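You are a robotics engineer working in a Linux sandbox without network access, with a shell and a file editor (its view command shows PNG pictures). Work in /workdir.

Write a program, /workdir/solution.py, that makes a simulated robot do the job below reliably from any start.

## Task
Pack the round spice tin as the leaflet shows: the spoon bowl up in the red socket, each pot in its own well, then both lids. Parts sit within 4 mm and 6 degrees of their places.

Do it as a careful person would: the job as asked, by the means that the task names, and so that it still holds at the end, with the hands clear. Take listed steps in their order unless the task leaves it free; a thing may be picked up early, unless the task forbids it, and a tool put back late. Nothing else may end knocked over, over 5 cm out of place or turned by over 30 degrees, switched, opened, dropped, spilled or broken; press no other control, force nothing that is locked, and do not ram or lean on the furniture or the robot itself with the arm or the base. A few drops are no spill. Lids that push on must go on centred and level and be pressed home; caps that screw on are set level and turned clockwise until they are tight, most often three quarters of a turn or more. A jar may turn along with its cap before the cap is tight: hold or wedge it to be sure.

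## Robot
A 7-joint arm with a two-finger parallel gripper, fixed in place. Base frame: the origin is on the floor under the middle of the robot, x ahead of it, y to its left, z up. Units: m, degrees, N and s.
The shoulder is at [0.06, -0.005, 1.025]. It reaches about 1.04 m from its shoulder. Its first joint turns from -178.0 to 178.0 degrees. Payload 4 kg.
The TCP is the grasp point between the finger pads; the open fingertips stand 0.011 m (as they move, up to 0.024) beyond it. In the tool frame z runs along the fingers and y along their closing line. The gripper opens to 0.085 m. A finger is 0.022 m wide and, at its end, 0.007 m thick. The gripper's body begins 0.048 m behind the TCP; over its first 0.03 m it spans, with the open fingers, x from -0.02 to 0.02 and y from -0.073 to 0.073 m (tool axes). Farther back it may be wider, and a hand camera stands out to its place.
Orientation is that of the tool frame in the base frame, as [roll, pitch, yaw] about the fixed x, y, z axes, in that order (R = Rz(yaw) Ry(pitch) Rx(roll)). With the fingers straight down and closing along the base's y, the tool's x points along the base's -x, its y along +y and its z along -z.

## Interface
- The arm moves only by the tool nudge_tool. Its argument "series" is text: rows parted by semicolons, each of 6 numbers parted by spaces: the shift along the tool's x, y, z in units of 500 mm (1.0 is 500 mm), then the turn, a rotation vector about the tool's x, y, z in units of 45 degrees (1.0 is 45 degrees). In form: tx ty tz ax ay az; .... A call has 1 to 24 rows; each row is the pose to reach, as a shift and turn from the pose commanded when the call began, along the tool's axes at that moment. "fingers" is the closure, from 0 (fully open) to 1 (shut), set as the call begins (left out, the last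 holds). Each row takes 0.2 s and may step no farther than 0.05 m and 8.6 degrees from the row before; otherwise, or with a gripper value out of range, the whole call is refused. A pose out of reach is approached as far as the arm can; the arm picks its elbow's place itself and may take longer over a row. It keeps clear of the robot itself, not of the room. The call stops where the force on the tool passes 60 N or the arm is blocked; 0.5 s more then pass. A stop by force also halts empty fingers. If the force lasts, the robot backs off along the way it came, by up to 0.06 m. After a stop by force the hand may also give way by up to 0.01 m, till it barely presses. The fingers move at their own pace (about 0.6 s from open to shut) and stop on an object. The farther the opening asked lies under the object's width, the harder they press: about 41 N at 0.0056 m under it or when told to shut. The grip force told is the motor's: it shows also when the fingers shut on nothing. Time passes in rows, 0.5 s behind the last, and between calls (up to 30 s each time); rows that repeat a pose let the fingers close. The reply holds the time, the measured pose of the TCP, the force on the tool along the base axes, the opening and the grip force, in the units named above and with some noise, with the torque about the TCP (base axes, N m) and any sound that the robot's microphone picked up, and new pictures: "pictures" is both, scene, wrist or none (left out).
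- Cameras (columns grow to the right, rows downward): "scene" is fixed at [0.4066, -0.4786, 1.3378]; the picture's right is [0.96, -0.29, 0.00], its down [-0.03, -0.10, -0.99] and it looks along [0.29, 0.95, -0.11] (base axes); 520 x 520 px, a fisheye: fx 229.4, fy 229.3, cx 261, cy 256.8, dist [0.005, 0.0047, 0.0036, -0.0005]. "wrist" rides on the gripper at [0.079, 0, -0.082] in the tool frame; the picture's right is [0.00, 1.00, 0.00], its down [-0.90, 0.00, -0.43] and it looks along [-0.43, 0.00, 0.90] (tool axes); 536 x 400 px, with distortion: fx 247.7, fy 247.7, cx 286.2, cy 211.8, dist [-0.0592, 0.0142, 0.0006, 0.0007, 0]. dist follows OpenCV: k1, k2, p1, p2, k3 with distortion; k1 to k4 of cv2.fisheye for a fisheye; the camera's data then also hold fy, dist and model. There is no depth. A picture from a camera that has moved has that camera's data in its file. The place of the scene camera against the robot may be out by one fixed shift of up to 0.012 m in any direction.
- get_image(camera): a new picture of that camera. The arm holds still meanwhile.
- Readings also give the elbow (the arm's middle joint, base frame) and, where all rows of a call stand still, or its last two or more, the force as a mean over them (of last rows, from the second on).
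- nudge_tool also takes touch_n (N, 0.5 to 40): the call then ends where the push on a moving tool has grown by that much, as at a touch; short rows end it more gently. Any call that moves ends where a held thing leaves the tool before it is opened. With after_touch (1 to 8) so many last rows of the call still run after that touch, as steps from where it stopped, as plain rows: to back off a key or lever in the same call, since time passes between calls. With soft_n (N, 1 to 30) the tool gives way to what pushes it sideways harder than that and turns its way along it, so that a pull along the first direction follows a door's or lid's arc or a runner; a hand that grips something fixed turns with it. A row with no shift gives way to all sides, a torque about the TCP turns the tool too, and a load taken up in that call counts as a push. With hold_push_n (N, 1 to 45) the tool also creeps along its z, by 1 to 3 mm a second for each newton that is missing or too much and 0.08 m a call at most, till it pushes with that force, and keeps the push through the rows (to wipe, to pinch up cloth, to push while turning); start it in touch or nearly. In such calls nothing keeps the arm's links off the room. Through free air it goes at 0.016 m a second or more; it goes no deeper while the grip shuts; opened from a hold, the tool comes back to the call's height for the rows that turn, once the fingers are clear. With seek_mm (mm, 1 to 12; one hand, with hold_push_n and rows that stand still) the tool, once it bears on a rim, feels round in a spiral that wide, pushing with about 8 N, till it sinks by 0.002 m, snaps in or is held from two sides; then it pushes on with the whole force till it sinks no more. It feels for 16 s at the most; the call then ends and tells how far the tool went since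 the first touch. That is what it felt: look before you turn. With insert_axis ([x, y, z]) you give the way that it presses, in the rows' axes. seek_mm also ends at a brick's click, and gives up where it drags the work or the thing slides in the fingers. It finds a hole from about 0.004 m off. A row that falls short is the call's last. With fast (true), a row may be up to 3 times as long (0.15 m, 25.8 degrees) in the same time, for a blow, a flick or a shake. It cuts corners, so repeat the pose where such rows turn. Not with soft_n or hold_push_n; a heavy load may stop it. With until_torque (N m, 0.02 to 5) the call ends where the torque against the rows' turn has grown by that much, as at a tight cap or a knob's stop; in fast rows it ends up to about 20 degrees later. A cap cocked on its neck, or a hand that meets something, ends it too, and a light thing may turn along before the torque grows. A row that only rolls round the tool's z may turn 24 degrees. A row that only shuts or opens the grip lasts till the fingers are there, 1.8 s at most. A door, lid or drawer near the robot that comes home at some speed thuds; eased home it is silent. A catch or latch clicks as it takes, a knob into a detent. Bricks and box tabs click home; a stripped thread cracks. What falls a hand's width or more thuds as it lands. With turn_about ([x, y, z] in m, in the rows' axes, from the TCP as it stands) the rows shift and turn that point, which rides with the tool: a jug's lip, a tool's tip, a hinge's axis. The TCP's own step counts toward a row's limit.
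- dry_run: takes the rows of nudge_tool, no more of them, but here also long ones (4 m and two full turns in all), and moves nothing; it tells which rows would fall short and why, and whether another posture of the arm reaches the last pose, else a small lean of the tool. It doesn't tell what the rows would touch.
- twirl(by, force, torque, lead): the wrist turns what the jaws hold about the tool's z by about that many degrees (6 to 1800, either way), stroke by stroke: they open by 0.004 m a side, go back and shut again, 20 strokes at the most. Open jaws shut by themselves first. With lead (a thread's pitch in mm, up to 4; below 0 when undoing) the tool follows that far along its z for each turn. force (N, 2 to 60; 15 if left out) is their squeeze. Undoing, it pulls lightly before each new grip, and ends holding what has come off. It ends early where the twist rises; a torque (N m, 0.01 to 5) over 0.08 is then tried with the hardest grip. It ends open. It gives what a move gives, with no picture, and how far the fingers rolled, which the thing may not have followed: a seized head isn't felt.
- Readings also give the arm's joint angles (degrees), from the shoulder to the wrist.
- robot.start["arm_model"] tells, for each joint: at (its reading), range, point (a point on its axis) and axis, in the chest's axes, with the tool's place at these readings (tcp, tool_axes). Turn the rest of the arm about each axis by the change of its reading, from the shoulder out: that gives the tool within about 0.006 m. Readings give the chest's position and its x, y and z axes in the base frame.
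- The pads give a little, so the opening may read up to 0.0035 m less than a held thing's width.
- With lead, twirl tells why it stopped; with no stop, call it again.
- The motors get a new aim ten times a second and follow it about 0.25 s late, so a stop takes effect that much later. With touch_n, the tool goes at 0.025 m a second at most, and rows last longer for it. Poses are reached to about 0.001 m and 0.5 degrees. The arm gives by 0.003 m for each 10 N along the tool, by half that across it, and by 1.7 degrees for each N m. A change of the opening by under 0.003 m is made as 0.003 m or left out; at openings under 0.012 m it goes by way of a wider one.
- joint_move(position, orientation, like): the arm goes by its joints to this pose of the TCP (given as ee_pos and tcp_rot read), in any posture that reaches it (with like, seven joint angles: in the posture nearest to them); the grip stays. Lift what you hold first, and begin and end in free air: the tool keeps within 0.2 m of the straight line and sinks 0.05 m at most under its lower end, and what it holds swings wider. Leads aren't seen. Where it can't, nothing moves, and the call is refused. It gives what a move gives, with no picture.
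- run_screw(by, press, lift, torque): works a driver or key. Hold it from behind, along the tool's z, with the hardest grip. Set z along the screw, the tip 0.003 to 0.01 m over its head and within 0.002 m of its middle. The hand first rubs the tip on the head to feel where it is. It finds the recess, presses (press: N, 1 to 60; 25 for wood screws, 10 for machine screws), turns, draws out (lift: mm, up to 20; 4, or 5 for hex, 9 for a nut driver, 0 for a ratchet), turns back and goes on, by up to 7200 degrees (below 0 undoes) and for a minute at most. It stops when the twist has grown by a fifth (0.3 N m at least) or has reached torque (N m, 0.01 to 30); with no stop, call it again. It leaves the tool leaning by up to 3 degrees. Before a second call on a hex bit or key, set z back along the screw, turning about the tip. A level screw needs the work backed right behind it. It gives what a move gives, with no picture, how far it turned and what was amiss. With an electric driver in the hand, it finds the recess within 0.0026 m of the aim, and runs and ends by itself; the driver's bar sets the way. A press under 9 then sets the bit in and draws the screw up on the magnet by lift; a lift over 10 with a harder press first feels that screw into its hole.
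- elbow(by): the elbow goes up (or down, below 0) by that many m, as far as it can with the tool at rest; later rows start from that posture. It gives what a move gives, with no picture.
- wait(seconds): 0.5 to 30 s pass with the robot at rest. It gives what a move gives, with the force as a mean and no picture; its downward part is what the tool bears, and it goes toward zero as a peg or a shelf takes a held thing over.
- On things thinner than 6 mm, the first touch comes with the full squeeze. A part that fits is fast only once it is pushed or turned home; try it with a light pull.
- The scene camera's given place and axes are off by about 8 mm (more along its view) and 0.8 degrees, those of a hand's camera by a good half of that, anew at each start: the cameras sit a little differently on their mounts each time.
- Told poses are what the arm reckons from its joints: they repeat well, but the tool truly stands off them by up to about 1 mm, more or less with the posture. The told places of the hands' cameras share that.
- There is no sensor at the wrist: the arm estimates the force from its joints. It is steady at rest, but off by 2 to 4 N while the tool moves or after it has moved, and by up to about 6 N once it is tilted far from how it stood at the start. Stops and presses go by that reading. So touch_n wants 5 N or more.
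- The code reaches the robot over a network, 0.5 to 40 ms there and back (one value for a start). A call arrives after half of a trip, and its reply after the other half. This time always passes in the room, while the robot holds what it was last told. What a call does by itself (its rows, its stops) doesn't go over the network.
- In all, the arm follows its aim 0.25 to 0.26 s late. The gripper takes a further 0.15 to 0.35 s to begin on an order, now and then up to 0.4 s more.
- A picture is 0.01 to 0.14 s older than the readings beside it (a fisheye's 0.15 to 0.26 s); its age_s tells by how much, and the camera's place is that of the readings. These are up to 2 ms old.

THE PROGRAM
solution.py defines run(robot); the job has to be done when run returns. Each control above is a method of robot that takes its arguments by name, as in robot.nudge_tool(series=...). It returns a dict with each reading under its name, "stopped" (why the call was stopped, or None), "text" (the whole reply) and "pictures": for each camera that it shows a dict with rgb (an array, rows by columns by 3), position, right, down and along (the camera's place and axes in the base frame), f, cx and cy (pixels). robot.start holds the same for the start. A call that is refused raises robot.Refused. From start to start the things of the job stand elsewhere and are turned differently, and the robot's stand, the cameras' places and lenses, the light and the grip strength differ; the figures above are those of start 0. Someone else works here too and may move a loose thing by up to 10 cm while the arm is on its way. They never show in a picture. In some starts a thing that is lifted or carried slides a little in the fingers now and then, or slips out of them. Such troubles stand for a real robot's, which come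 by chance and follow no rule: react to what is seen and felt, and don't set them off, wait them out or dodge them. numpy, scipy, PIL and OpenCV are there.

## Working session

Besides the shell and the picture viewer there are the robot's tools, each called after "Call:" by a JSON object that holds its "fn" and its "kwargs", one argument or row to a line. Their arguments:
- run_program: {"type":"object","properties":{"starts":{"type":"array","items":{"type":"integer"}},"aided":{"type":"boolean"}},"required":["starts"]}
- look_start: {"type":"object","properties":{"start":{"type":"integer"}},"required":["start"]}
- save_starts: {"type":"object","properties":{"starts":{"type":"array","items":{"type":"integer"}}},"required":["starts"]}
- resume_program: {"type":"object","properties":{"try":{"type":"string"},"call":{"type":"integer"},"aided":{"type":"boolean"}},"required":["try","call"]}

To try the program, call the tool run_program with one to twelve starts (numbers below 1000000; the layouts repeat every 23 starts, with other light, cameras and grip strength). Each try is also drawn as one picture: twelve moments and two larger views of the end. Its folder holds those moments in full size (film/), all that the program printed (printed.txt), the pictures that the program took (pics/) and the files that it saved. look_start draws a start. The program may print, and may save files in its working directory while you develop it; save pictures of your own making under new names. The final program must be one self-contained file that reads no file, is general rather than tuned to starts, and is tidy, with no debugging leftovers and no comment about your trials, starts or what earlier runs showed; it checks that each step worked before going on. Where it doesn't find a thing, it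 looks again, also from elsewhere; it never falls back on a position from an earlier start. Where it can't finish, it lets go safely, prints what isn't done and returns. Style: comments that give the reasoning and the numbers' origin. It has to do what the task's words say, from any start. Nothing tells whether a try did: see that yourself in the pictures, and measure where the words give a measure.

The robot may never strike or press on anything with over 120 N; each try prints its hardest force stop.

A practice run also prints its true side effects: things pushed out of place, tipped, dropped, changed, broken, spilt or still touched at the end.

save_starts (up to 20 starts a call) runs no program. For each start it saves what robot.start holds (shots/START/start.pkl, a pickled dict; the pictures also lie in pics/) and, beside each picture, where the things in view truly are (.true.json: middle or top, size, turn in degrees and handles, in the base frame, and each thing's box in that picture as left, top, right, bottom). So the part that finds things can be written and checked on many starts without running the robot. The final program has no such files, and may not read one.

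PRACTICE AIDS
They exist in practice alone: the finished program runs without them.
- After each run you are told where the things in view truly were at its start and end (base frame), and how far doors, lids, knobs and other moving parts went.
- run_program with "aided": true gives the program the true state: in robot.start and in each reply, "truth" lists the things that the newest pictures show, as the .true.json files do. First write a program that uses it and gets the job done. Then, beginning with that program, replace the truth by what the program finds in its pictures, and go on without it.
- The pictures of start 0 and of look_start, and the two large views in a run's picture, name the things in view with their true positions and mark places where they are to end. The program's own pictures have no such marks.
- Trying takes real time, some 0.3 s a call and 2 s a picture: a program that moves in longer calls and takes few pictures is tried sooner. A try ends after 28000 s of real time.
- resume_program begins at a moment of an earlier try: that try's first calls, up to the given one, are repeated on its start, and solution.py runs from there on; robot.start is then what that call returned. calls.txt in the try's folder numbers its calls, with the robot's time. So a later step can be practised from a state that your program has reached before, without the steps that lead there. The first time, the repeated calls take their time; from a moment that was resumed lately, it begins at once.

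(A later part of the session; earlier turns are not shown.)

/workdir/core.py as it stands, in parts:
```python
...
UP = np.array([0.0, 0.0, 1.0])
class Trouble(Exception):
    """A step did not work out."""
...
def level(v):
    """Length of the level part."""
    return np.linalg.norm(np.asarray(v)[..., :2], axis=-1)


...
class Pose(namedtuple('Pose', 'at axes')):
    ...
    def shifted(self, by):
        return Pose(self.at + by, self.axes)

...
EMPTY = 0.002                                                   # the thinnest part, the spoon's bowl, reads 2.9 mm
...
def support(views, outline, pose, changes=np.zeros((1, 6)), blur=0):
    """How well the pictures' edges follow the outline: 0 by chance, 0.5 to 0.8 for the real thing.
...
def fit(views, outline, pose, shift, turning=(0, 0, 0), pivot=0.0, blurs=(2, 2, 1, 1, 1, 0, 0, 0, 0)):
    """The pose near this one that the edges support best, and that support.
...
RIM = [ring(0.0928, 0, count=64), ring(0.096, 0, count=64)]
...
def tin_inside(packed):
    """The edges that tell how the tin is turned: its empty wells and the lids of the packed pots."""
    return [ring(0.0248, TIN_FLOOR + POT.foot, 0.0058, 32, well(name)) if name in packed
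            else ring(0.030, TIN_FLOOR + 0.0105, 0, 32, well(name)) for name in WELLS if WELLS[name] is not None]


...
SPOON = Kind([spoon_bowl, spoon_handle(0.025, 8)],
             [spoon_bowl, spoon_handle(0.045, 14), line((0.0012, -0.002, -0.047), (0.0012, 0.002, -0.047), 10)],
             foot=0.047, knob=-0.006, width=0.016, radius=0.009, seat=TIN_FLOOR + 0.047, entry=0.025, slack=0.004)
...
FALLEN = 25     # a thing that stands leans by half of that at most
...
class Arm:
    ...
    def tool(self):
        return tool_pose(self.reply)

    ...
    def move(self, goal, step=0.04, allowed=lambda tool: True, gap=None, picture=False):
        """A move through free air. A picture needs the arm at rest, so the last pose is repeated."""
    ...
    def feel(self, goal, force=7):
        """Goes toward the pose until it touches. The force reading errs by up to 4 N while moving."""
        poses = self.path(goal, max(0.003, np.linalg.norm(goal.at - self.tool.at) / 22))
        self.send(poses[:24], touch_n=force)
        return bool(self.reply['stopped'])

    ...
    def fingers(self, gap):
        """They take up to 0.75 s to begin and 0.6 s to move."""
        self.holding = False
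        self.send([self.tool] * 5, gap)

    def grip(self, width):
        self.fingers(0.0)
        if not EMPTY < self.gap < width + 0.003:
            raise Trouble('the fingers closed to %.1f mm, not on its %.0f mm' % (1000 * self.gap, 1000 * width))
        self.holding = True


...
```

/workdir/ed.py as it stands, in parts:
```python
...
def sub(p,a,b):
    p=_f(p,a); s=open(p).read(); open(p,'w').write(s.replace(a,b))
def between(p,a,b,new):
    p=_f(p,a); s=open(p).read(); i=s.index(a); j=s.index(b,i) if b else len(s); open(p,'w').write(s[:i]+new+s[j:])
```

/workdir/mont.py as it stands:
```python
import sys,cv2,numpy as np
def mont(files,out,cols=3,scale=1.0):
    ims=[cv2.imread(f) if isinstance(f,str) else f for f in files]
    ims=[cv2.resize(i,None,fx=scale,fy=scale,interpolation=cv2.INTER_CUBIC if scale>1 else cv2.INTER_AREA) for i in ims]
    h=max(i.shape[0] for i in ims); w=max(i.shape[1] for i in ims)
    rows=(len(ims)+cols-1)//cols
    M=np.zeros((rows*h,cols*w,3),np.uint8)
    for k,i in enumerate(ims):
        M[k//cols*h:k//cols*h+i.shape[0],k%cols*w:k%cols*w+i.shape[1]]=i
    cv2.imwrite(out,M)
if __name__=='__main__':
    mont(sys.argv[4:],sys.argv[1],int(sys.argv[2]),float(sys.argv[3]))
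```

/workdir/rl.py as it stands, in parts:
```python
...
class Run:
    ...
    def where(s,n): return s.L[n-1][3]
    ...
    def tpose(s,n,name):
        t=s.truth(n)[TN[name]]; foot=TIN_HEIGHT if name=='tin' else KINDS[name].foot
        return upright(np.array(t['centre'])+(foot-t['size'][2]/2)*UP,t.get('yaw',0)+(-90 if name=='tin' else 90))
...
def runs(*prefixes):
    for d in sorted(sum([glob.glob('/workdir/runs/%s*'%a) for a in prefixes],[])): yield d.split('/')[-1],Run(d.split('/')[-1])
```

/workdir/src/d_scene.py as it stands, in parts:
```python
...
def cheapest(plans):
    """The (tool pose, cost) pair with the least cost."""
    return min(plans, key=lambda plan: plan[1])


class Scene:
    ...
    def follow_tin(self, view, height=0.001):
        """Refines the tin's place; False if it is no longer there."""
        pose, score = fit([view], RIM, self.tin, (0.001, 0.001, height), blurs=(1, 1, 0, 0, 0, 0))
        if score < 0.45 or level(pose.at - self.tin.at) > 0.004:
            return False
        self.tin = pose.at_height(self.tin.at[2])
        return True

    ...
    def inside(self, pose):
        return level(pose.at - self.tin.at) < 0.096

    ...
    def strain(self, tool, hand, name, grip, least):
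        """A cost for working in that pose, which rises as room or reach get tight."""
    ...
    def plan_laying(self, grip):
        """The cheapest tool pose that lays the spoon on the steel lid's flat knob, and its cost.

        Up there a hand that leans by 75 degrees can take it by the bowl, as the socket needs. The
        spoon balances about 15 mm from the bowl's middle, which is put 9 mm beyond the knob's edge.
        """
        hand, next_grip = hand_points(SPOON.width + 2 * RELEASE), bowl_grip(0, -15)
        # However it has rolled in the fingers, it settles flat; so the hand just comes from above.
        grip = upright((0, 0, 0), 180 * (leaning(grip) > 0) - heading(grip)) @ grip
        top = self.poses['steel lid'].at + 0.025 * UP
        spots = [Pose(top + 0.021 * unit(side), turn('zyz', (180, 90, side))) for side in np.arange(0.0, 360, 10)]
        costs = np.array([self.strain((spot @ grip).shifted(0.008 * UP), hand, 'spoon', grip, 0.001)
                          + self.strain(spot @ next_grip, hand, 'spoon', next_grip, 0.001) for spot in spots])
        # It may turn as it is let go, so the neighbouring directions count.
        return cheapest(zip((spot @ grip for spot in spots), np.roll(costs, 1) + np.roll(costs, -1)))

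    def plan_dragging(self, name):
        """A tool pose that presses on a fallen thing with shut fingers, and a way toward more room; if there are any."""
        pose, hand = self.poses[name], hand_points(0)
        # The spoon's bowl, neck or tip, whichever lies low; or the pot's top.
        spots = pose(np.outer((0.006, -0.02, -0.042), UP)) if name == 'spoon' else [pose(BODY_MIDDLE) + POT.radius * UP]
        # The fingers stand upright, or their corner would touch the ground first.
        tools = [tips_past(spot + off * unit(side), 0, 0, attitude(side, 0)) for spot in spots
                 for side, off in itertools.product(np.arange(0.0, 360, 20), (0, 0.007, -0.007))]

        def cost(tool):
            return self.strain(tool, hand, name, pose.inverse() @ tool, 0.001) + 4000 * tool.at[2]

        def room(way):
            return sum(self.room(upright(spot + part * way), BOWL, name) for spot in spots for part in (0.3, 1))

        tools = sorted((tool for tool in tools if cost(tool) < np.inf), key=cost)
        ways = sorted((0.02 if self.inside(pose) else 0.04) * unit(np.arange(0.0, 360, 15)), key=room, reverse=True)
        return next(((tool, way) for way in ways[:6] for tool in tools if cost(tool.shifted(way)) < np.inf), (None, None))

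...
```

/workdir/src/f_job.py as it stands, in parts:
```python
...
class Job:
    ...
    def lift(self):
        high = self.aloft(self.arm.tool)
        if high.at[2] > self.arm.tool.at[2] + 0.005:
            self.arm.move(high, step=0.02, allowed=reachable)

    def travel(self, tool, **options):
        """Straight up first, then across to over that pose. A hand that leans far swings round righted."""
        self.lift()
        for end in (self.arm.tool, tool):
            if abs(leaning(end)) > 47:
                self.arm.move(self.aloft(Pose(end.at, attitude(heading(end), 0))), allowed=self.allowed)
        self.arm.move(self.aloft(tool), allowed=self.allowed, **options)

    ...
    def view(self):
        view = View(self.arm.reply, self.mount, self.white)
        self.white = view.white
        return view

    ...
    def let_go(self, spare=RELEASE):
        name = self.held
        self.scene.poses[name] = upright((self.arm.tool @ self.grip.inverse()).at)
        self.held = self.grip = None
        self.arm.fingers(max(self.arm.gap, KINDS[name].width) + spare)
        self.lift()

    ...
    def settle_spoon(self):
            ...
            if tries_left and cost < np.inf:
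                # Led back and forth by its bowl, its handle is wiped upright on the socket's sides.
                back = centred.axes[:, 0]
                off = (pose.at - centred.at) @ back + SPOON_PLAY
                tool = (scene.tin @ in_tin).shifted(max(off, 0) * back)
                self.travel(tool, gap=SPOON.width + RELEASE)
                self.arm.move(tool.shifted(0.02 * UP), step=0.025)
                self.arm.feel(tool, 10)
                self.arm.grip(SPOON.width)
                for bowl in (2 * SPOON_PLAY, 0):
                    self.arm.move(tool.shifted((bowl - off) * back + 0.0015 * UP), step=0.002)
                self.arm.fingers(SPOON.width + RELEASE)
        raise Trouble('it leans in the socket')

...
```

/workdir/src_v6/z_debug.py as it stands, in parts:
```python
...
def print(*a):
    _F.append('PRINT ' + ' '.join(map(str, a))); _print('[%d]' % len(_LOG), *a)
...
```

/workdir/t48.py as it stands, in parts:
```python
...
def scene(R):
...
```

```bash
cd /workdir && sed -n 405,425p runs/034_start58/full.txt | cut -c1-250; cat x_spoon.py; sed -n 1,60p rl.py
```

```text
   find_fallen spoon [2.6 1.7 1.8] tilt 33/40
   find spoon True [2.6 1.7 1.8] tilt 33/40
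   plan_grasp spoon lean -45 twist 13 gap 0.013
235 _until>pick>move t781.9 [0.612, 0.0566, 0.9425] gap12.8 F[-1.3, 1.6, -3.1]   
236 _until>pick>move t783.4 [0.611, 0.0566, 0.8782] gap12.8 F[-0.6, 3.6, 0.3]   PIC
      fit confirm 0.61 [0.1 0.  0.2] [ 0.2 -0.1  0. ]
   confirm spoon True [2.6 1.8 2.1] tilt 33/40
237 _until>pick>move t784.5 [0.6122, 0.056, 0.8695] gap12.8 F[0.5, 2.0, -0.4]   
238 _until>pick>feel t787.6 [0.6116, 0.0572, 0.8352] gap12.8 F[-2.1, 3.1, 4.6]   
239 _until>pick>grip>fingers t789.6 [0.612, 0.057, 0.8346] gap6.4 F[0.7, 1.8, 3.5]   
240 _until>pick>lift>move t791.5 [0.6126, 0.057, 0.9428] gap6.4 F[-0.7, 0.3, -3.1]   
241 _until>put_down>move t793.1 [0.6282, -0.1245, 0.9513] gap0.0 F[-0.5, 3.0, -1.9] stopped in row 5: the held thing left the tool; the commanded pose is now the measured one  
PRINT spoon it slipped out of the fingers
242 _until>recover>fingers t795.2 [0.6281, -0.1243, 0.9519] gap22.9 F[-0.2, 4.5, 1.6]   
243 _until>settle_spoon>locate_tin>look_down>move t797.2 [0.619, 0.0687, 0.9463] gap85.3 F[0.5, 0.4, -2.0]   PIC
244 _until>settle_spoon>locate_tin>move t799.8 [0.5205, -0.1503, 1.1402] gap85.3 F[0.3, 3.0, -0.3]   PIC
245 _until>settle_spoon>locate_tin>move t802.2 [0.5197, 0.1201, 1.1405] gap85.3 F[-0.4, 2.2, -0.3]   PIC
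246 _until>settle_spoon>locate_tin>move t804.8 [0.5195, 0.4205, 1.1399] gap85.3 F[0.3, 2.8, -1.3]   PIC
247 _until>settle_spoon>locate_tin>look_down>move t808.3 [0.6198, 0.0667, 0.9476] gap85.3 F[-1.3, 3.2, -0.2]   PIC
248 _until>settle_spoon>locate_tin>move t811.5 [0.54, 0.4706, 1.0704] gap85.3 F[-0.6, 1.8, -1.0]   PIC
249 _until>settle_spoon>locate_tin>move t813.7 [0.5391, 0.2597, 1.0695] gap85.3 F[0.3, 2.8, 0.3]   PIC
def _until(job, name, n=5):
    for k in range(n):
        try:
            job.pack(name)
            if name in job.scene.packed: return k + 1
            t = _T[_TN[name]]; print('laid', t['centre'], t['tilt'])
        except (Trouble, job.arm.robot.Refused) as e:
            print(name, e)
            try: job.recover()
            except Trouble as e: print('recover', e); job.recover()
    return 0
def _run(robot):
    job = Job(robot); job.prepare(); sc = job.scene
    rng = np.random.default_rng(int(job.mount.at[0] * 1e7) % 100000)
    for k in range(4):
        n = _until(job, 'spoon', 8)
        print('RES', k, 'attempts', n, _spoon(job), 'tin', _T[_TN['tin']]['centre'][:2])
        if not n or k == 3: break
        sc.packed.clear()
        tool = cheapest(sc.plan_placing('spoon', bowl_grip(0, lean), sc.goal('spoon')) for lean in (-10, -5, 0))[0]
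        job.travel(tool, gap=0.023); job.arm.feel(tool, 10); job.arm.fingers(0); job.arm.holding = False
        job.held, job.grip = 'spoon', sc.goal('spoon').inverse() @ job.arm.tool
        f = 0 if rng.random() < 0.4 else rng.uniform(0.05, 0.9)
        h = sc.homes['spoon']
        at = h.at * (1 - f) + f * sc.goal('spoon').at + np.r_[rng.normal(0, 0.002, 2), 0]
        at[2] = h.at[2] + (0.1 if f else rng.uniform(0.025, 0.07))
        t = Pose(at, attitude(rng.uniform(-30, 30), 0) @ job.grip.axes.T) @ job.grip
        try: job.travel(t); job.arm.move(t, allowed=reachable)
        except Trouble as e: print('own', e)
        job.arm.fingers(0.03); job.arm.fingers(0); job.arm.lost_at = job.arm.tool.at; job.recover()
        c = np.array(_T[_TN['spoon']]['centre'])
        print('fell', 'r %.0f rest %.0f z %.0f' % (1000 * level(c - sc.tin.at), 1000 * level(c - h.at), 1000 * (c[2] - 0.789)), _T[_TN['spoon']]['tilt'])
"""helpers on new-style logs"""
import pickle,glob,cv2,numpy as np
from core import *
from mont import mont
np.set_printoptions(precision=2,suppress=True,linewidth=200)
TN = {'spoon': 'brass spice spoon', 'clear lid': 'clear inner lid', 'steel lid': 'steel tin lid', 'tin': 'round spice tin', **{c: c + ' spice pot' for c in WELLS}}
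class Run:
    def __init__(s,name):
        s.dir=sorted(glob.glob('/workdir/runs/%s'%name) or glob.glob('/workdir/runs/%s*'%name))[0]; s.start,s.L=pickle.load(open(s.dir+'/log.pkl','rb')); s.pics=[i+1 for i,l in enumerate(s.L) if l[2].get('pictures')]; s._m=None
    def reply(s,n):
        r=dict(s.L[n-1][2]); r['pictures']={c:{**p,'rgb':cv2.imdecode(p['rgb'],1)} for c,p in r['pictures'].items()}; return r
    def where(s,n): return s.L[n-1][3]
    def calib(s):
        if s._m is None:
            import os
            f=s.dir+'/mount.pkl'
            if os.path.exists(f): a,b,s.white=pickle.load(open(f,'rb')); s._m=Pose(a,b)
            else:
                I=upright((0,0,0)); w=View(s.reply(s.pics[0]),I).white
                s._m=calibrate([View(s.reply(n),I,w) for n in s.pics[:10]])[0]; s.white=w; pickle.dump((s._m.at,s._m.axes,w),open(f,'wb'))
        return s._m
    def view(s,n): return View(s.reply(n),s.calib(),s.white)
    def truth(s,n):
        T={}
        for l in s.L[:n]: T.update({t['name']:t for t in l[2].get('truth',[])})
        return T
    def tpose(s,n,name):
        t=s.truth(n)[TN[name]]; foot=TIN_HEIGHT if name=='tin' else KINDS[name].foot
        return upright(np.array(t['centre'])+(foot-t['size'][2]/2)*UP,t.get('yaw',0)+(-90 if name=='tin' else 90))
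def draw(v,items=(),k=2,gain=True):
    im=v.image.astype(np.float32)
    if gain: im=255*np.clip(im/np.percentile(im,99),0,1)**0.8
    im=cv2.resize(im.astype(np.uint8),None,fx=k,fy=k,interpolation=cv2.INTER_CUBIC)
    for j,(ol,p) in enumerate(items):
        for u in v.project(p(trace(ol,p.inverse()(v.camera.at))[0])): cv2.circle(im,tuple(np.round((u+.5)*k-.5).astype(int).tolist()),1,[(255,0,255),(0,255,0),(0,255,255),(255,255,0)][j%4],-1)
    return im
def save(ims,out,cols=2):
    h=max(i.shape[0] for i in ims); w=max(i.shape[1] for i in ims); rows=-(-len(ims)//cols); M=np.zeros((rows*h,cols*w,3),np.uint8)
    for j,i in enumerate(ims): M[j//cols*h:j//cols*h+i.shape[0],j%cols*w:j%cols*w+i.shape[1]]=i
    cv2.imwrite(out,M[...,::-1])
def runs(*prefixes):
    for d in sorted(sum([glob.glob('/workdir/runs/%s*'%a) for a in prefixes],[])): yield d.split('/')[-1],Run(d.split('/')[-1])
```

```bash
cd /workdir && grep -n "PRINT\|plan_grasp\|find_fallen\|>grip\|put_down" runs/034_start57/full.txt | cut -c1-220 | head -80
```

```text
21:   plan_grasp spoon lean 0 twist 2 gap 0.038
28:18 _until>pick>grip>fingers t56.3 [0.7238, -0.0308, 0.8556] gap14.8 F[-0.2, 0.0, 1.6]   
51:PRINT RES 0 attempts 1 x 0.6 y -1.0 tilt 0 yaw 0 tin [0.668, 0.124]
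61:PRINT fell r 181 rest 35 z 14 121
75:   find_fallen spoon [ 1.  -0.4  0.4] tilt 114/121
81:   find_fallen spoon [ 0.6 -0.4  0.7] tilt 115/121
83:   plan_grasp spoon lean 120 twist -17 gap 0.028
90:54 _until>pick>grip>fingers t173.4 [0.7294, -0.0298, 0.8361] gap7.1 F[-0.2, -1.4, 3.9]   
92:56 _until>put_down>move t176.6 [0.7295, -0.0294, 0.9836] gap7.1 F[-1.2, 1.4, 0.1]   
93:57 _until>put_down>feel t183.6 [0.7296, -0.0299, 0.8362] gap7.1 F[-1.0, -0.1, 0.7] stopped in row 19: the force on the tool changed by as much as was asked; the commanded pose now lies on the row's line, as far along 
94:58 _until>put_down>let_go>fingers t185.5 [0.7285, -0.0296, 0.8361] gap29.9 F[-1.4, 0.1, 1.0]   
95:59 _until>put_down>let_go>lift>move t187.2 [0.7289, -0.0296, 0.9214] gap29.9 F[-0.1, 0.7, 0.7]   
96:PRINT laid [0.755, -0.038, 0.803] 120
110:   find_fallen spoon [ 0.3 -0.8  0.9] tilt 114/120
112:   plan_grasp spoon lean 120 twist -17 gap 0.028
119:71 _until>pick>grip>fingers t235.0 [0.7476, -0.0366, 0.8273] gap6.8 F[-0.1, -0.2, 1.6]   
121:73 _until>put_down>move t238.3 [0.7477, -0.0368, 0.9738] gap6.8 F[-0.7, 0.4, 0.9]   
122:74 _until>put_down>feel t245.1 [0.7471, -0.0363, 0.8269] gap6.8 F[-0.8, 1.0, 1.7] stopped in row 20: the force on the tool changed by as much as was asked; the commanded pose now lies on the row's line, as far along 
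123:75 _until>put_down>let_go>fingers t247.0 [0.748, -0.0366, 0.8267] gap29.9 F[-0.3, 0.2, 1.3]   
124:76 _until>put_down>let_go>lift>move t248.7 [0.7477, -0.0366, 0.9218] gap29.9 F[0.0, 0.8, 1.1]   
125:PRINT laid [0.755, -0.039, 0.802] 118
139:   find_fallen spoon [ 0.6 -0.3  1. ] tilt 112/118
141:   plan_grasp spoon lean 120 twist -18 gap 0.028
148:88 _until>pick>grip>fingers t296.9 [0.7476, -0.037, 0.8258] gap6.8 F[-0.7, 0.2, 0.7]   
150:90 _until>put_down>move t300.1 [0.7472, -0.0356, 0.9733] gap6.8 F[-0.6, 0.2, 0.4]   
151:91 _until>put_down>feel t307.0 [0.7473, -0.0364, 0.8252] gap6.8 F[-0.9, 0.6, 3.0] stopped in row 20: the force on the tool changed by as much as was asked; the commanded pose now lies on the row's line, as far along 
152:92 _until>put_down>let_go>fingers t309.1 [0.7473, -0.0365, 0.8252] gap29.9 F[0.2, 0.4, 2.1]   
153:93 _until>put_down>let_go>lift>move t310.8 [0.7474, -0.036, 0.9219] gap29.9 F[0.0, 0.7, 0.6]   
154:PRINT laid [0.755, -0.039, 0.802] 118
168:   find_fallen spoon [ 0.3 -0.4  0.8] tilt 112/118
170:   plan_grasp spoon lean 120 twist -18 gap 0.028
177:105 _until>pick>grip>fingers t362.4 [0.7471, -0.0359, 0.8257] gap7.1 F[0.3, -0.1, 1.4]   
179:107 _until>put_down>move t365.7 [0.7468, -0.0352, 0.9739] gap7.1 F[-1.1, 1.1, 0.7]   
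180:108 _until>put_down>feel t372.7 [0.7471, -0.0362, 0.8253] gap7.1 F[-0.9, 1.0, 2.8] stopped in row 20: the force on the tool changed by as much as was asked; the commanded pose now lies on the row's line, as far along
181:109 _until>put_down>let_go>fingers t374.6 [0.7471, -0.0362, 0.8253] gap29.9 F[0.0, 1.1, 1.3]   
182:110 _until>put_down>let_go>lift>move t376.3 [0.7474, -0.0359, 0.9218] gap29.9 F[-0.6, 0.6, 0.3]   
183:PRINT laid [0.755, -0.039, 0.802] 117
197:   find_fallen spoon [ 0.6 -1.   0.4] tilt 112/117
199:   plan_grasp spoon lean 105 twist -25 gap 0.028
206:122 _until>pick>grip>fingers t428.4 [0.7326, -0.0385, 0.8323] gap7.7 F[1.6, 0.4, 3.2]   
208:124 _until>put_down>move t431.7 [0.7336, -0.0381, 0.9795] gap7.7 F[-0.6, 2.2, 1.7]   
209:125 _until>put_down>feel t438.7 [0.733, -0.0376, 0.8324] gap7.7 F[0.1, 0.2, 1.6] stopped in row 20: the force on the tool changed by as much as was asked; the commanded pose now lies on the row's line, as far along a
210:126 _until>put_down>let_go>fingers t440.6 [0.733, -0.0374, 0.8322] gap30.4 F[-0.7, 1.1, 0.7]   
211:127 _until>put_down>let_go>lift>move t442.3 [0.732, -0.0372, 0.926] gap30.4 F[0.2, 1.6, 1.1]   
212:PRINT laid [0.755, -0.039, 0.802] 116
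226:   find_fallen spoon [ 0.8 -0.5  0.4] tilt 111/116
228:   plan_grasp spoon lean 105 twist -24 gap 0.028
235:139 _until>pick>grip>fingers t491.6 [0.7326, -0.0387, 0.8321] gap7.1 F[0.2, 2.5, 3.2]   
237:141 _until>put_down>move t494.9 [0.7269, -0.0381, 0.9788] gap7.1 F[0.2, 1.4, -0.2]   
238:142 _until>put_down>feel t501.8 [0.7284, -0.0392, 0.8331] gap7.1 F[0.1, -0.1, 2.9] stopped in row 19: the force on the tool changed by as much as was asked; the commanded pose now lies on the row's line, as far along
239:143 _until>put_down>let_go>fingers t503.7 [0.7273, -0.0384, 0.833] gap29.9 F[-1.1, 1.1, 1.5]   
240:144 _until>put_down>let_go>lift>move t505.4 [0.7277, -0.0381, 0.9255] gap29.9 F[0.1, 0.7, 1.7]   
241:PRINT laid [0.744, -0.041, 0.791] 88
255:   find_fallen spoon [-0.1 -0.7  1. ] tilt 87/88
257:   plan_grasp None
264:PRINT spoon there was no room or reach for the hand
279:   find_fallen spoon [-0.  -0.6  1. ] tilt 86/90
281:   plan_grasp spoon lean 90 twist -6 gap 0.028
288:170 _until>pick>grip>fingers t606.5 [0.7486, -0.0699, 0.8142] gap6.8 F[-0.3, 0.1, 7.5]   
291:173 _until>put_down>move t614.1 [0.6708, -0.2844, 0.9673] gap6.8 F[0.5, 1.4, 1.5]   
292:174 _until>put_down>feel t619.4 [0.6705, -0.2845, 0.8513] gap6.8 F[-1.6, 0.7, 8.1]   
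293:175 _until>put_down>let_go>fingers t621.9 [0.6704, -0.2845, 0.8514] gap29.9 F[-0.6, 0.0, 0.7]   
294:176 _until>put_down>let_go>lift>move t623.4 [0.6703, -0.2846, 0.9151] gap29.9 F[-0.3, 1.5, 2.4]   
295:177 _until>put_down>let_go>lift>move t624.3 [0.6701, -0.2847, 0.9207] gap29.9 F[-0.3, 0.4, 0.3]   
296:PRINT laid [0.66, -0.272, 0.826] 90
297:PRINT RES 1 attempts 0 x -71.7 y 395.1 tilt 90 yaw 130 tin [0.668, 0.124]
```

```bash
cd /workdir && cp -r src src_v7 && cat t51.py t54.py ed.py; grep -n "PRINT" runs/034_start50/full.txt runs/034_start53/full.txt | cut -c1-200 | head -50
```

```text
from rl import *
import t48,pickle,os
CASES=[('033_start50',50),('033_start51',55),('033_start53',89),('033_start53',103),('033_start57',148),('032_start50',49),('032_start51',154),('032_start51',218),('032_start53',101),('032_start54',56),('032_start54',70),('032_start54',84),('032_start54',173),('032_start54',186),('032_start55',188),('029_start44',31),('030_start17',192)]
def case(nm,n):
    R=Run(nm); sc,b=t48.scene(R); T=R.truth(n); sc.tin=R.tpose(n,'tin'); sc.rest=upright(np.array(T['spoon rest']['centre'])+0.011*UP,T['spoon rest']['yaw']+90); sc.homes={'spoon':sc.poses['spoon']}
    sc.poses['steel lid']=R.tpose(n,'steel lid')
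    f='/tmp/case_%s_%d.pkl'%(nm,n)
    if not os.path.exists(f):
        ns=[m for m in R.pics if m<=n and 'pick>locate' in R.where(m)][-3:]; r=sc.find_fallen([R.view(m) for m in ns],'spoon',square(np.array(T[TN['spoon']]['centre']),0.05))
        pickle.dump(tuple(r['spoon']) if r else None,open(f,'wb'))
    p=pickle.load(open(f,'rb'))
    if p is None: return None
    sc.poses['spoon']=Pose(*p); return sc
if __name__=='__main__':
  for nm,n in CASES:
    sc=case(nm,n)
    if not sc: print(nm,n,'not found'); continue
    p=sc.poses['spoon']; g,w,gap=sc.plan_grasp('spoon')
    print(nm,n,'bowl r %.0f z %.0f tip r %.0f z %.0f tilt %.0f'%(1000*level(p.at-sc.tin.at),1000*(p.at[2]-0.789),1000*level(p((0,0,-0.047))-sc.tin.at),1000*(p((0,0,-0.047))[2]-0.789),p.tilt),
          None if g is None else 'lean %.0f head %.0f gap %.0f down %.0f lay %.0f'%(leaning(g),heading(g),1000*gap,1000*g((0,0,fingertip(w)-0.004))[2],sc.plan_laying(g)[1]))
    t,way=sc.plan_dragging('spoon')
    print('      drag',None if t is None else 'at %.0f lean %.0f way %.0f (out %.0f)'%(1000*p.inverse()(t((0,0,fingertip(0))))[2],leaning(t),bearing(way),bearing(p.at-sc.tin.at)))
from rl import *
import sys,re
R=Run(sys.argv[1]); a,b=int(sys.argv[2]),int(sys.argv[3]); last=0
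for l in open(R.dir+'/full.txt').read().split('\n'):
    m=re.match(r'(\d+) ',l)
    if m: last=int(m.group(1))
    if a<=last<=b:
        if 'find_fallen' in l or 'plan_grasp' in l: print(l)
        if m and ('make_room>feel' in l or 'wipe' in l or 'pick>feel' in l or 'grip>' in l):
            T=R.truth(last); t=T[TN['spoon']]; r=R.L[last-1][2]; tl=tool_pose(r)
            print(last,R.where(last)[-12:],'tip',np.round(tl((0,0,fingertip(r['finger_gap'])))*1000),'head %.0f lean %.0f'%(heading(tl),leaning(tl)),'spoon',t['centre'],t['tilt'],t['yaw'],'r %.0f'%(1000*level(np.array(t['centre'])-T[TN['tin']]['centre'])),r['force'],(r['stopped'] or '')[:30])
import glob
def _f(p,a):
    c=[f for f in sorted(glob.glob('/workdir/src/*.py')) if a in open(f).read()]
    if '/workdir/src/'+p in c: return '/workdir/src/'+p
    assert len(c)==1,(p,a,c); return c[0]
def sub(p,a,b):
    p=_f(p,a); s=open(p).read(); open(p,'w').write(s.replace(a,b))
def between(p,a,b,new):
    p=_f(p,a); s=open(p).read(); i=s.index(a); j=s.index(b,i) if b else len(s); open(p,'w').write(s[:i]+new+s[j:])
runs/034_start50/full.txt:51:PRINT RES 0 attempts 1 x 0.7 y 0.1 tilt 1 yaw 0 tin [0.668, 0.024]
runs/034_start50/full.txt:61:PRINT fell r 104 rest 57 z 2 88
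runs/034_start50/full.txt:84:PRINT spoon there was no room or reach for the hand
runs/034_start50/full.txt:101:PRINT spoon there was no room or reach for the hand
runs/034_start50/full.txt:118:PRINT spoon there was no room or reach for the hand
runs/034_start50/full.txt:135:PRINT spoon there was no room or reach for the hand
runs/034_start50/full.txt:152:PRINT spoon there was no room or reach for the hand
runs/034_start50/full.txt:169:PRINT spoon there was no room or reach for the hand
runs/034_start50/full.txt:186:PRINT spoon there was no room or reach for the hand
runs/034_start50/full.txt:203:PRINT spoon there was no room or reach for the hand
runs/034_start50/full.txt:204:PRINT RES 1 attempts 0 x -115.3 y 97.7 tilt 88 yaw 17 tin [0.668, 0.024]
runs/034_start53/full.txt:51:PRINT RES 0 attempts 1 x 0.6 y -1.1 tilt 0 yaw 1 tin [0.668, 0.124]
runs/034_start53/full.txt:61:PRINT fell r 71 rest 91 z 14 75
runs/034_start53/full.txt:84:PRINT spoon there was no room or reach for the hand
runs/034_start53/full.txt:101:PRINT spoon there was no room or reach for the hand
runs/034_start53/full.txt:118:PRINT spoon there was no room or reach for the hand
runs/034_start53/full.txt:135:PRINT spoon there was no room or reach for the hand
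runs/034_start53/full.txt:152:PRINT spoon there was no room or reach for the hand
runs/034_start53/full.txt:169:PRINT spoon there was no room or reach for the hand
runs/034_start53/full.txt:186:PRINT spoon there was no room or reach for the hand
runs/034_start53/full.txt:203:PRINT spoon there was no room or reach for the hand
runs/034_start53/full.txt:204:PRINT RES 1 attempts 0 x -89.7 y 70.6 tilt 75 yaw -165 tin [0.668, 0.124]
```

```bash
cd /workdir && cat > /tmp/e.py <<'EOF'
from ed import *
between('d_scene.py', "        costs = np.array([self.strain((spot @ grip)", "    def plan_dragging", '''        # If no direction suits both grips, it is taken by the handle once more, and squarely then.
        costs = np.array([self.strain((spot @ grip).shifted(0.008 * UP), hand, 'spoon', grip, 0.001)
                          + min(self.strain(spot @ next_grip, hand, 'spoon', next_grip, 0.001), 999) for spot in spots])
        # It may turn as it is let go, so the neighbouring directions count.
        return cheapest(zip((spot @ grip for spot in spots), np.roll(costs, 1) + costs + np.roll(costs, -1)))

''')
sub('f_job.py', '''                self.arm.grip(SPOON.width)
                for bowl''', '''                self.arm.fingers(0)
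                if self.arm.gap < EMPTY:        # it leans on the wall behind the socket, which looks much the same
                    return False
                for bowl''')
sub('f_job.py', '''        self.lift()
        return pose
''', '''        if scene.inside(pose) and pose.tilt > FALLEN:
            self.arm.move(tool.shifted(0.03 * UP), step=0.005, picture=True)
            if not scene.follow_tin(self.view()):
                self.arm.feel(tool)
                self.let_go()
                scene.poses[name] = pose
                raise Trouble('it is wedged, and the tin came up with it')
        self.lift()
        return pose
''')
EOF
PYTHONPATH=. python /tmp/e.py; cat > t60.py <<'EOF'
from rl import *
import copy
# does follow_tin work from the 45 mm-over picture of in-tin picks?
for nm,R in runs('030','031','032','033','034'):
    for n in R.pics:
        if R.where(n).endswith('pick>move'):
            v=R.view(n); tin=R.tpose(n,'tin')
            if level(v.tool.at-tin.at)<0.1:
                p,s=fit([v],RIM,tin,(0.001,0.001,0.001),blurs=(1,1,0,0,0,0))
                p2,s2=fit([v],RIM,tin.shifted(-0.025*UP),(0.001,0.001,0.001),blurs=(1,1,0,0,0,0))
                print(nm,n,'tcp z %.0f'%(1000*(v.tool.at[2]-tin.at[2])),'score %.2f'%s,np.round(1000*(p.at-tin.at),1),'wrong %.2f'%s2, 'knobless wells %.2f'%support([v],tin_inside([]),tin)[0])
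EOF
./mk.sh x_spoon.py; python t60.py
```

```text
1496 core.py
032_start51 51 tcp z -1 score 0.77 [-0.4  0.9 -0.3] wrong 0.39 knobless wells 0.47
032_start53 52 tcp z -4 score 0.87 [-1.1 -1.3 -1.7] wrong 0.30 knobless wells 0.35
032_start54 147 tcp z -1 score 0.86 [0.3 0.3 1. ] wrong 0.39 knobless wells 0.22
033_start52 121 tcp z 1 score 0.79 [ 0.8 -0.6  0.4] wrong 0.36 knobless wells 0.35
034_start58 222 tcp z 3 score 0.83 [-0.5 -0.4 -1.6] wrong 0.39 knobless wells 0.46
034_start58 236 tcp z 4 score 0.74 [-0.3 -0.3 -1.7] wrong 0.44 knobless wells 0.49
```

```bash
cd /workdir && cat > /tmp/e.py <<'EOF'
from ed import *
sub('f_job.py', "self.arm.move(tool.shifted(0.03 * UP), step=0.005, picture=True)", "self.arm.move(tool.shifted(over * UP), step=0.005, picture=True)")
EOF
PYTHONPATH=. python /tmp/e.py; ./mk.sh; cat sm.py
```

```text
1496 core.py
import sys,re
from rl import *
for d in sorted(sum([glob.glob('/workdir/runs/%s*'%a) for a in sys.argv[1:]],[])):
    name=d.split('/')[-1]; R=Run(name)
    N=len(R.L); out=name+' '
    if any('truth' in l[2] for l in R.L):
        for n in STEPS:
            last=max([i for i,l in enumerate(R.L) if any(t['name']==TN[n] for t in l[2].get('truth',[]))],default=None)
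            if last is None: out+=' %s ?'%n[:3]; continue
            T=R.truth(last+1); t=T[TN[n]]; sc=Scene(); sc.tin=R.tpose(last+1,'tin'); g=sc.goal(n); p=R.tpose(last+1,n)
            out+=' %s %.1f/%.0f/%d'%(n[:3],1000*level(p.at-g.at),1000*(p.at-g.at)[2],t['tilt'])+('y%.0f'%wrap(bearing(p.axes[:,0])-bearing(g.axes[:,0])) if n=='spoon' else '')
    print(out)
    txt=open(d+'/full.txt').read(); o='    '
    for k in ('confirm','follow_tin','orient_tin','follow_load','seated','settle_spoon'):
        v=sorted(float(x) for x in re.findall(r'fit %s (\S+)'%k,txt)); o+=' %s %s'%(k,v[:3])
    print(o)
```

Call:
{"fn": "run_program", "kwargs": {
  "starts": [60,61,62,63,64,65,66,67],
  "aided": true
}}

```text
start 60: the program ran to its end; ended at 1403 s after 225 calls; force stops 0; side effects: st saffron is still touched; picture: runs/035_start60/film.png
truly, at the start (base frame, m): round spice tin middle [0.618, 0.124, 0.832], turned -90.0 degrees; white spice pot middle [0.692, 0.279, 0.816], turned -90.0 degrees; yellow spice pot middle [0.659, -0.088, 0.816], turned -5.0 degrees; red spice pot middle [0.548, 0.356, 0.816], turned -90.0 degrees; green spice pot middle [0.511, 0.283, 0.816], turned 85.0 degrees; brown spice pot middle [0.688, 0.356, 0.816], turned -90.0 degrees; black spice pot middle [0.618, 0.274, 0.816], turned -90.0 degrees; orange spice pot middle [0.618, 0.351, 0.816], turned -90.0 degrees; clear inner lid middle [0.572, 0.554, 0.798], turned 33.0 degrees; steel tin lid middle [0.613, -0.283, 0.807], turned 61.0 degrees
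truly, at the end (base frame, m): round spice tin middle [0.618, 0.124, 0.832], turned -90.0 degrees; white spice pot middle [0.617, 0.123, 0.82], turned -99.0 degrees; yellow spice pot middle [0.67, 0.154, 0.82], turned 33.0 degrees; red spice pot middle [0.671, 0.094, 0.82], turned -157.0 degrees; green spice pot middle [0.617, 0.185, 0.82], turned 147.0 degrees; brown spice pot middle [0.618, 0.063, 0.82], turned 162.0 degrees; black spice pot middle [0.618, 0.274, 0.816], turned -90.0 degrees; orange spice pot middle [-0.078, 0.085, 0.165], turned -61.0 degrees; brass spice spoon middle [0.539, 0.124, 0.822], turned -90.0 degrees; clear inner lid middle [0.572, 0.554, 0.798], turned 34.0 degrees; steel tin lid middle [0.613, -0.283, 0.807], turned 61.0 degrees; long blue board middle [0.618, 0.144, 0.784], turned -90.0 degrees; spoon rest middle [0.668, -0.028, 0.8], turned -90.0 degrees
truly, parts that move: kettle switch turns from 0 (shut) to 14 (open) degrees: -0 at the start, -0 to -0 on the way, -0 at the end; kettle lid turns from 0 (shut) to 82 (open) degrees: -0 at the start, -0 to -0 on the way, -0 at the end
[96] green: it slipped out of the fingers
[124] orange: it slipped out of the fingers
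[136] orange: it was not found
[147] orange: it was not found
[158] orange: it was not found
[169] orange: it was not found
[180] orange: it was not found
[191] orange: it was not found
[202] orange: it was not found
[213] orange: it was not found
[224] orange: it was not found
[225] Not done: orange, black, clear lid, steel lid.

start 61: the program ran to its end; ended at 356 s after 169 calls; force stops 0; side effects: none; picture: runs/035_start61/film.png
truly, at the start (base frame, m): round spice tin middle [0.618, 0.074, 0.832], turned -90.0 degrees; white spice pot middle [0.692, 0.229, 0.816], turned -90.0 degrees; yellow spice pot middle [0.568, -0.078, 0.816], turned -90.0 degrees; red spice pot middle [0.535, 0.347, 0.816], turned -174.0 degrees; green spice pot middle [0.544, 0.229, 0.816], turned -90.0 degrees; brown spice pot middle [0.688, 0.306, 0.816], turned -90.0 degrees; black spice pot middle [0.618, 0.224, 0.816], turned -90.0 degrees; orange spice pot middle [0.618, 0.301, 0.816], turned -90.0 degrees; clear inner lid middle [0.589, 0.493, 0.798], turned -97.0 degrees; steel tin lid middle [0.618, -0.251, 0.807], turned -90.0 degrees
truly, at the end (base frame, m): round spice tin middle [0.618, 0.074, 0.832], turned -90.0 degrees; steel tin lid middle [0.617, 0.074, 0.885], turned -50.0 degrees; long blue board middle [0.618, 0.094, 0.784], turned -90.0 degrees; spoon rest middle [0.668, -0.078, 0.8], turned -90.0 degrees; spice leaflet middle [0.83, 0.29, 0.913], turned -90.0 degrees
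truly, parts that move: kettle lid turns from 0 (shut) to 82 (open) degrees: -0 at the start, -0 to -0 on the way, -0 at the end; dial turns from 0 (shut) to 355 (open) degrees: 0 at the start, 0 to 0 on the way, 0 at the end
[169] The tin is packed and closed.

start 62: the program ran to its end; ended at 372 s after 172 calls; force stops 0; side effects: none; picture: runs/035_start62/film.png
truly, at the start (base frame, m): round spice tin middle [0.568, 0.224, 0.832], turned -90.0 degrees; white spice pot middle [0.716, 0.175, 0.807], turned -38.0 degrees; yellow spice pot middle [0.709, 0.051, 0.809], turned 77.0 degrees; red spice pot middle [0.498, 0.456, 0.816], turned -90.0 degrees; green spice pot middle [0.467, 0.377, 0.816], turned -103.0 degrees; brown spice pot middle [0.625, 0.414, 0.816], turned 78.0 degrees; black spice pot middle [0.568, 0.374, 0.816], turned -90.0 degrees; orange spice pot middle [0.568, 0.451, 0.816], turned -90.0 degrees; brass spice spoon middle [0.618, 0.071, 0.822], turned -90.0 degrees; clear inner lid middle [0.568, 0.604, 0.798], turned -90.0 degrees; steel tin lid middle [0.557, -0.153, 0.807], turned 112.0 degrees; spoon rest middle [0.618, 0.072, 0.8], turned -90.0 degrees; long blue board middle [0.568, 0.244, 0.784], turned -90.0 degrees
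truly, at the end (base frame, m): round spice tin middle [0.568, 0.224, 0.832], turned -90.0 degrees; steel tin lid middle [0.568, 0.224, 0.885], turned 158.0 degrees; spoon rest middle [0.618, 0.072, 0.8], turned -90.0 degrees; long blue board middle [0.568, 0.244, 0.784], turned -90.0 degrees
truly, parts that move: kettle lid turns from 0 (shut) to 82 (open) degrees: -0 at the start, -0 to -0 on the way, -0 at the end; dial turns from 0 (shut) to 355 (open) degrees: 0 at the start, 0 to 0 on the way, 0 at the end
[172] The tin is packed and closed.

start 63: the program ran to its end; ended at 358 s after 169 calls; force stops 0; side effects: none; picture: runs/035_start63/film.png
truly, at the start (base frame, m): round spice tin middle [0.618, 0.024, 0.832], turned -90.0 degrees; white spice pot middle [0.692, 0.179, 0.816], turned -90.0 degrees; yellow spice pot middle [0.521, -0.133, 0.816], turned 140.0 degrees; red spice pot middle [0.548, 0.256, 0.816], turned -90.0 degrees; green spice pot middle [0.544, 0.179, 0.816], turned -90.0 degrees; brown spice pot middle [0.688, 0.256, 0.816], turned -90.0 degrees; black spice pot middle [0.618, 0.174, 0.816], turned -90.0 degrees; orange spice pot middle [0.618, 0.251, 0.816], turned -90.0 degrees; brass spice spoon middle [0.668, -0.129, 0.822], turned -90.0 degrees; clear inner lid middle [0.606, 0.432, 0.798], turned -177.0 degrees; steel tin lid middle [0.591, -0.299, 0.807], turned 178.0 degrees; long blue board middle [0.618, 0.044, 0.784], turned -90.0 degrees
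truly, at the end (base frame, m): round spice tin middle [0.618, 0.024, 0.832], turned -90.0 degrees; steel tin lid middle [0.619, 0.024, 0.885], turned -152.0 degrees; long blue board middle [0.618, 0.044, 0.784], turned -90.0 degrees; spice leaflet middle [0.83, 0.24, 0.913], turned -90.0 degrees; spoon rest middle [0.668, -0.128, 0.8], turned -90.0 degrees
truly, parts that move: kettle switch turns from 0 (shut) to 14 (open) degrees: -0 at the start, -0 to -0 on the way, -0 at the end; dial turns from 0 (shut) to 355 (open) degrees: 0 at the start, 0 to 0 on the way, 0 at the end; kettle lid turns from 0 (shut) to 82 (open) degrees: -0 at the start, -0 to -0 on the way, -0 at the end
[169] The tin is packed and closed.

start 64: the program ran to its end; ended at 374 s after 175 calls; force stops 0; side effects: none; picture: runs/035_start64/film.png
truly, at the start (base frame, m): round spice tin middle [0.618, 0.024, 0.832], turned -90.0 degrees; white spice pot middle [0.692, 0.179, 0.816], turned -90.0 degrees; yellow spice pot middle [0.78, -0.016, 0.807], turned 160.0 degrees; red spice pot middle [0.51, 0.202, 0.816], turned -93.0 degrees; green spice pot middle [0.56, -0.102, 0.816], turned -175.0 degrees; brown spice pot middle [0.688, 0.256, 0.816], turned -90.0 degrees; black spice pot middle [0.618, 0.174, 0.816], turned -90.0 degrees; orange spice pot middle [0.618, 0.251, 0.816], turned -90.0 degrees; brass spice spoon middle [0.668, -0.129, 0.822], turned -90.0 degrees; clear inner lid middle [0.575, 0.459, 0.798], turned 127.0 degrees; steel tin lid middle [0.643, -0.352, 0.807], turned 4.0 degrees
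truly, at the end (base frame, m): round spice tin middle [0.618, 0.024, 0.832], turned -90.0 degrees; steel tin lid middle [0.618, 0.024, 0.885], turned 34.0 degrees; long blue board middle [0.618, 0.044, 0.784], turned -90.0 degrees; spice leaflet middle [0.83, 0.24, 0.913], turned -90.0 degrees; spoon rest middle [0.668, -0.128, 0.8], turned -90.0 degrees
truly, parts that move: kettle lid turns from 0 (shut) to 82 (open) degrees: -0 at the start, -0 to -0 on the way, -0 at the end; dial turns from 0 (shut) to 355 (open) degrees: 0 at the start, 0 to 0 on the way, 0 at the end
[175] The tin is packed and closed.

start 65: the program ran to its end; ended at 404 s after 188 calls; force stops 0; side effects: none; picture: runs/035_start65/film.png
truly, at the start (base frame, m): round spice tin middle [0.618, 0.224, 0.832], turned -90.0 degrees; white spice pot middle [0.692, 0.379, 0.816], turned -90.0 degrees; yellow spice pot middle [0.563, 0.044, 0.816], turned 11.0 degrees; red spice pot middle [0.548, 0.456, 0.816], turned -90.0 degrees; green spice pot middle [0.544, 0.379, 0.816], turned -90.0 degrees; brown spice pot middle [0.688, 0.456, 0.816], turned -90.0 degrees; black spice pot middle [0.618, 0.374, 0.816], turned -90.0 degrees; orange spice pot middle [0.618, 0.451, 0.816], turned -90.0 degrees; brass spice spoon middle [0.668, 0.071, 0.822], turned -90.0 degrees; clear inner lid middle [0.583, 0.63, 0.798], turned -161.0 degrees; steel tin lid middle [0.576, -0.103, 0.807], turned -179.0 degrees; long blue board middle [0.618, 0.244, 0.784], turned -90.0 degrees
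truly, at the end (base frame, m): round spice tin middle [0.618, 0.224, 0.832], turned -90.0 degrees; steel tin lid middle [0.618, 0.225, 0.885], turned -154.0 degrees; spoon rest middle [0.668, 0.072, 0.8], turned -90.0 degrees; long blue board middle [0.618, 0.244, 0.784], turned -90.0 degrees
truly, parts that move: kettle switch turns from 0 (shut) to 14 (open) degrees: -0 at the start, -0 to -0 on the way, -0 at the end; kettle lid turns from 0 (shut) to 82 (open) degrees: -0 at the start, -0 to -0 on the way, -0 at the end; dial turns from 0 (shut) to 355 (open) degrees: 0 at the start, 0 to 0 on the way, 0 at the end
[166] steel lid: it slipped out of the fingers
[188] The tin is packed and closed.

start 66: the program ran to its end; ended at 358 s after 169 calls; force stops 0; side effects: none; picture: runs/035_start66/film.png
truly, at the start (base frame, m): round spice tin middle [0.618, 0.024, 0.832], turned -90.0 degrees; white spice pot middle [0.692, 0.179, 0.816], turned -90.0 degrees; yellow spice pot middle [0.521, -0.139, 0.816], turned 1.0 degrees; red spice pot middle [0.548, 0.256, 0.816], turned -90.0 degrees; green spice pot middle [0.544, 0.179, 0.816], turned -90.0 degrees; brown spice pot middle [0.688, 0.256, 0.816], turned -90.0 degrees; black spice pot middle [0.618, 0.174, 0.816], turned -90.0 degrees; orange spice pot middle [0.618, 0.251, 0.816], turned -90.0 degrees; brass spice spoon middle [0.668, -0.129, 0.822], turned -90.0 degrees; clear inner lid middle [0.618, 0.404, 0.798], turned -90.0 degrees; steel tin lid middle [0.574, -0.313, 0.807], turned 67.0 degrees; long blue board middle [0.618, 0.044, 0.784], turned -90.0 degrees; spice leaflet middle [0.83, 0.24, 0.913], turned -90.0 degrees
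truly, at the end (base frame, m): round spice tin middle [0.618, 0.024, 0.832], turned -90.0 degrees; steel tin lid middle [0.617, 0.024, 0.885], turned 98.0 degrees; long blue board middle [0.618, 0.044, 0.784], turned -90.0 degrees; spice leaflet middle [0.83, 0.24, 0.913], turned -90.0 degrees; spoon rest middle [0.668, -0.128, 0.8], turned -90.0 degrees
truly, parts that move: kettle lid turns from 0 (shut) to 82 (open) degrees: -0 at the start, -0 to -0 on the way, -0 at the end; dial turns from 0 (shut) to 355 (open) degrees: 0 at the start, 0 to 0 on the way, 0 at the end
[169] The tin is packed and closed.

start 67: the program ran to its end; ended at 380 s after 177 calls; force stops 0; side effects: none; picture: runs/035_start67/film.png
truly, at the start (base frame, m): round spice tin middle [0.668, 0.124, 0.832], turned -90.0 degrees; white spice pot middle [0.742, 0.279, 0.816], turned -90.0 degrees; yellow spice pot middle [0.587, -0.027, 0.816], turned -39.0 degrees; red spice pot middle [0.598, 0.356, 0.816], turned -90.0 degrees; green spice pot middle [0.594, 0.279, 0.816], turned -90.0 degrees; brown spice pot middle [0.738, 0.356, 0.816], turned -90.0 degrees; black spice pot middle [0.668, 0.274, 0.816], turned -90.0 degrees; orange spice pot middle [0.668, 0.351, 0.816], turned -90.0 degrees; brass spice spoon middle [0.718, -0.029, 0.822], turned -90.0 degrees; clear inner lid middle [0.668, 0.504, 0.798], turned -90.0 degrees; steel tin lid middle [0.66, -0.237, 0.807], turned -120.0 degrees; long blue board middle [0.668, 0.144, 0.784], turned -90.0 degrees; spoon rest middle [0.718, -0.028, 0.8], turned -90.0 degrees
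truly, at the end (base frame, m): round spice tin middle [0.668, 0.124, 0.832], turned -90.0 degrees; steel tin lid middle [0.668, 0.124, 0.885], turned -85.0 degrees; long blue board middle [0.668, 0.144, 0.784], turned -90.0 degrees; spoon rest middle [0.718, -0.028, 0.8], turned -90.0 degrees
truly, parts that move: kettle lid turns from 0 (shut) to 82 (open) degrees: -0 at the start, -0 to -0 on the way, -0 at the end; dial turns from 0 (shut) to 355 (open) degrees: 0 at the start, 0 to 0 on the way, 0 at the end
[50] yellow: it was not where it had been seen
[177] The tin is packed and closed.
```

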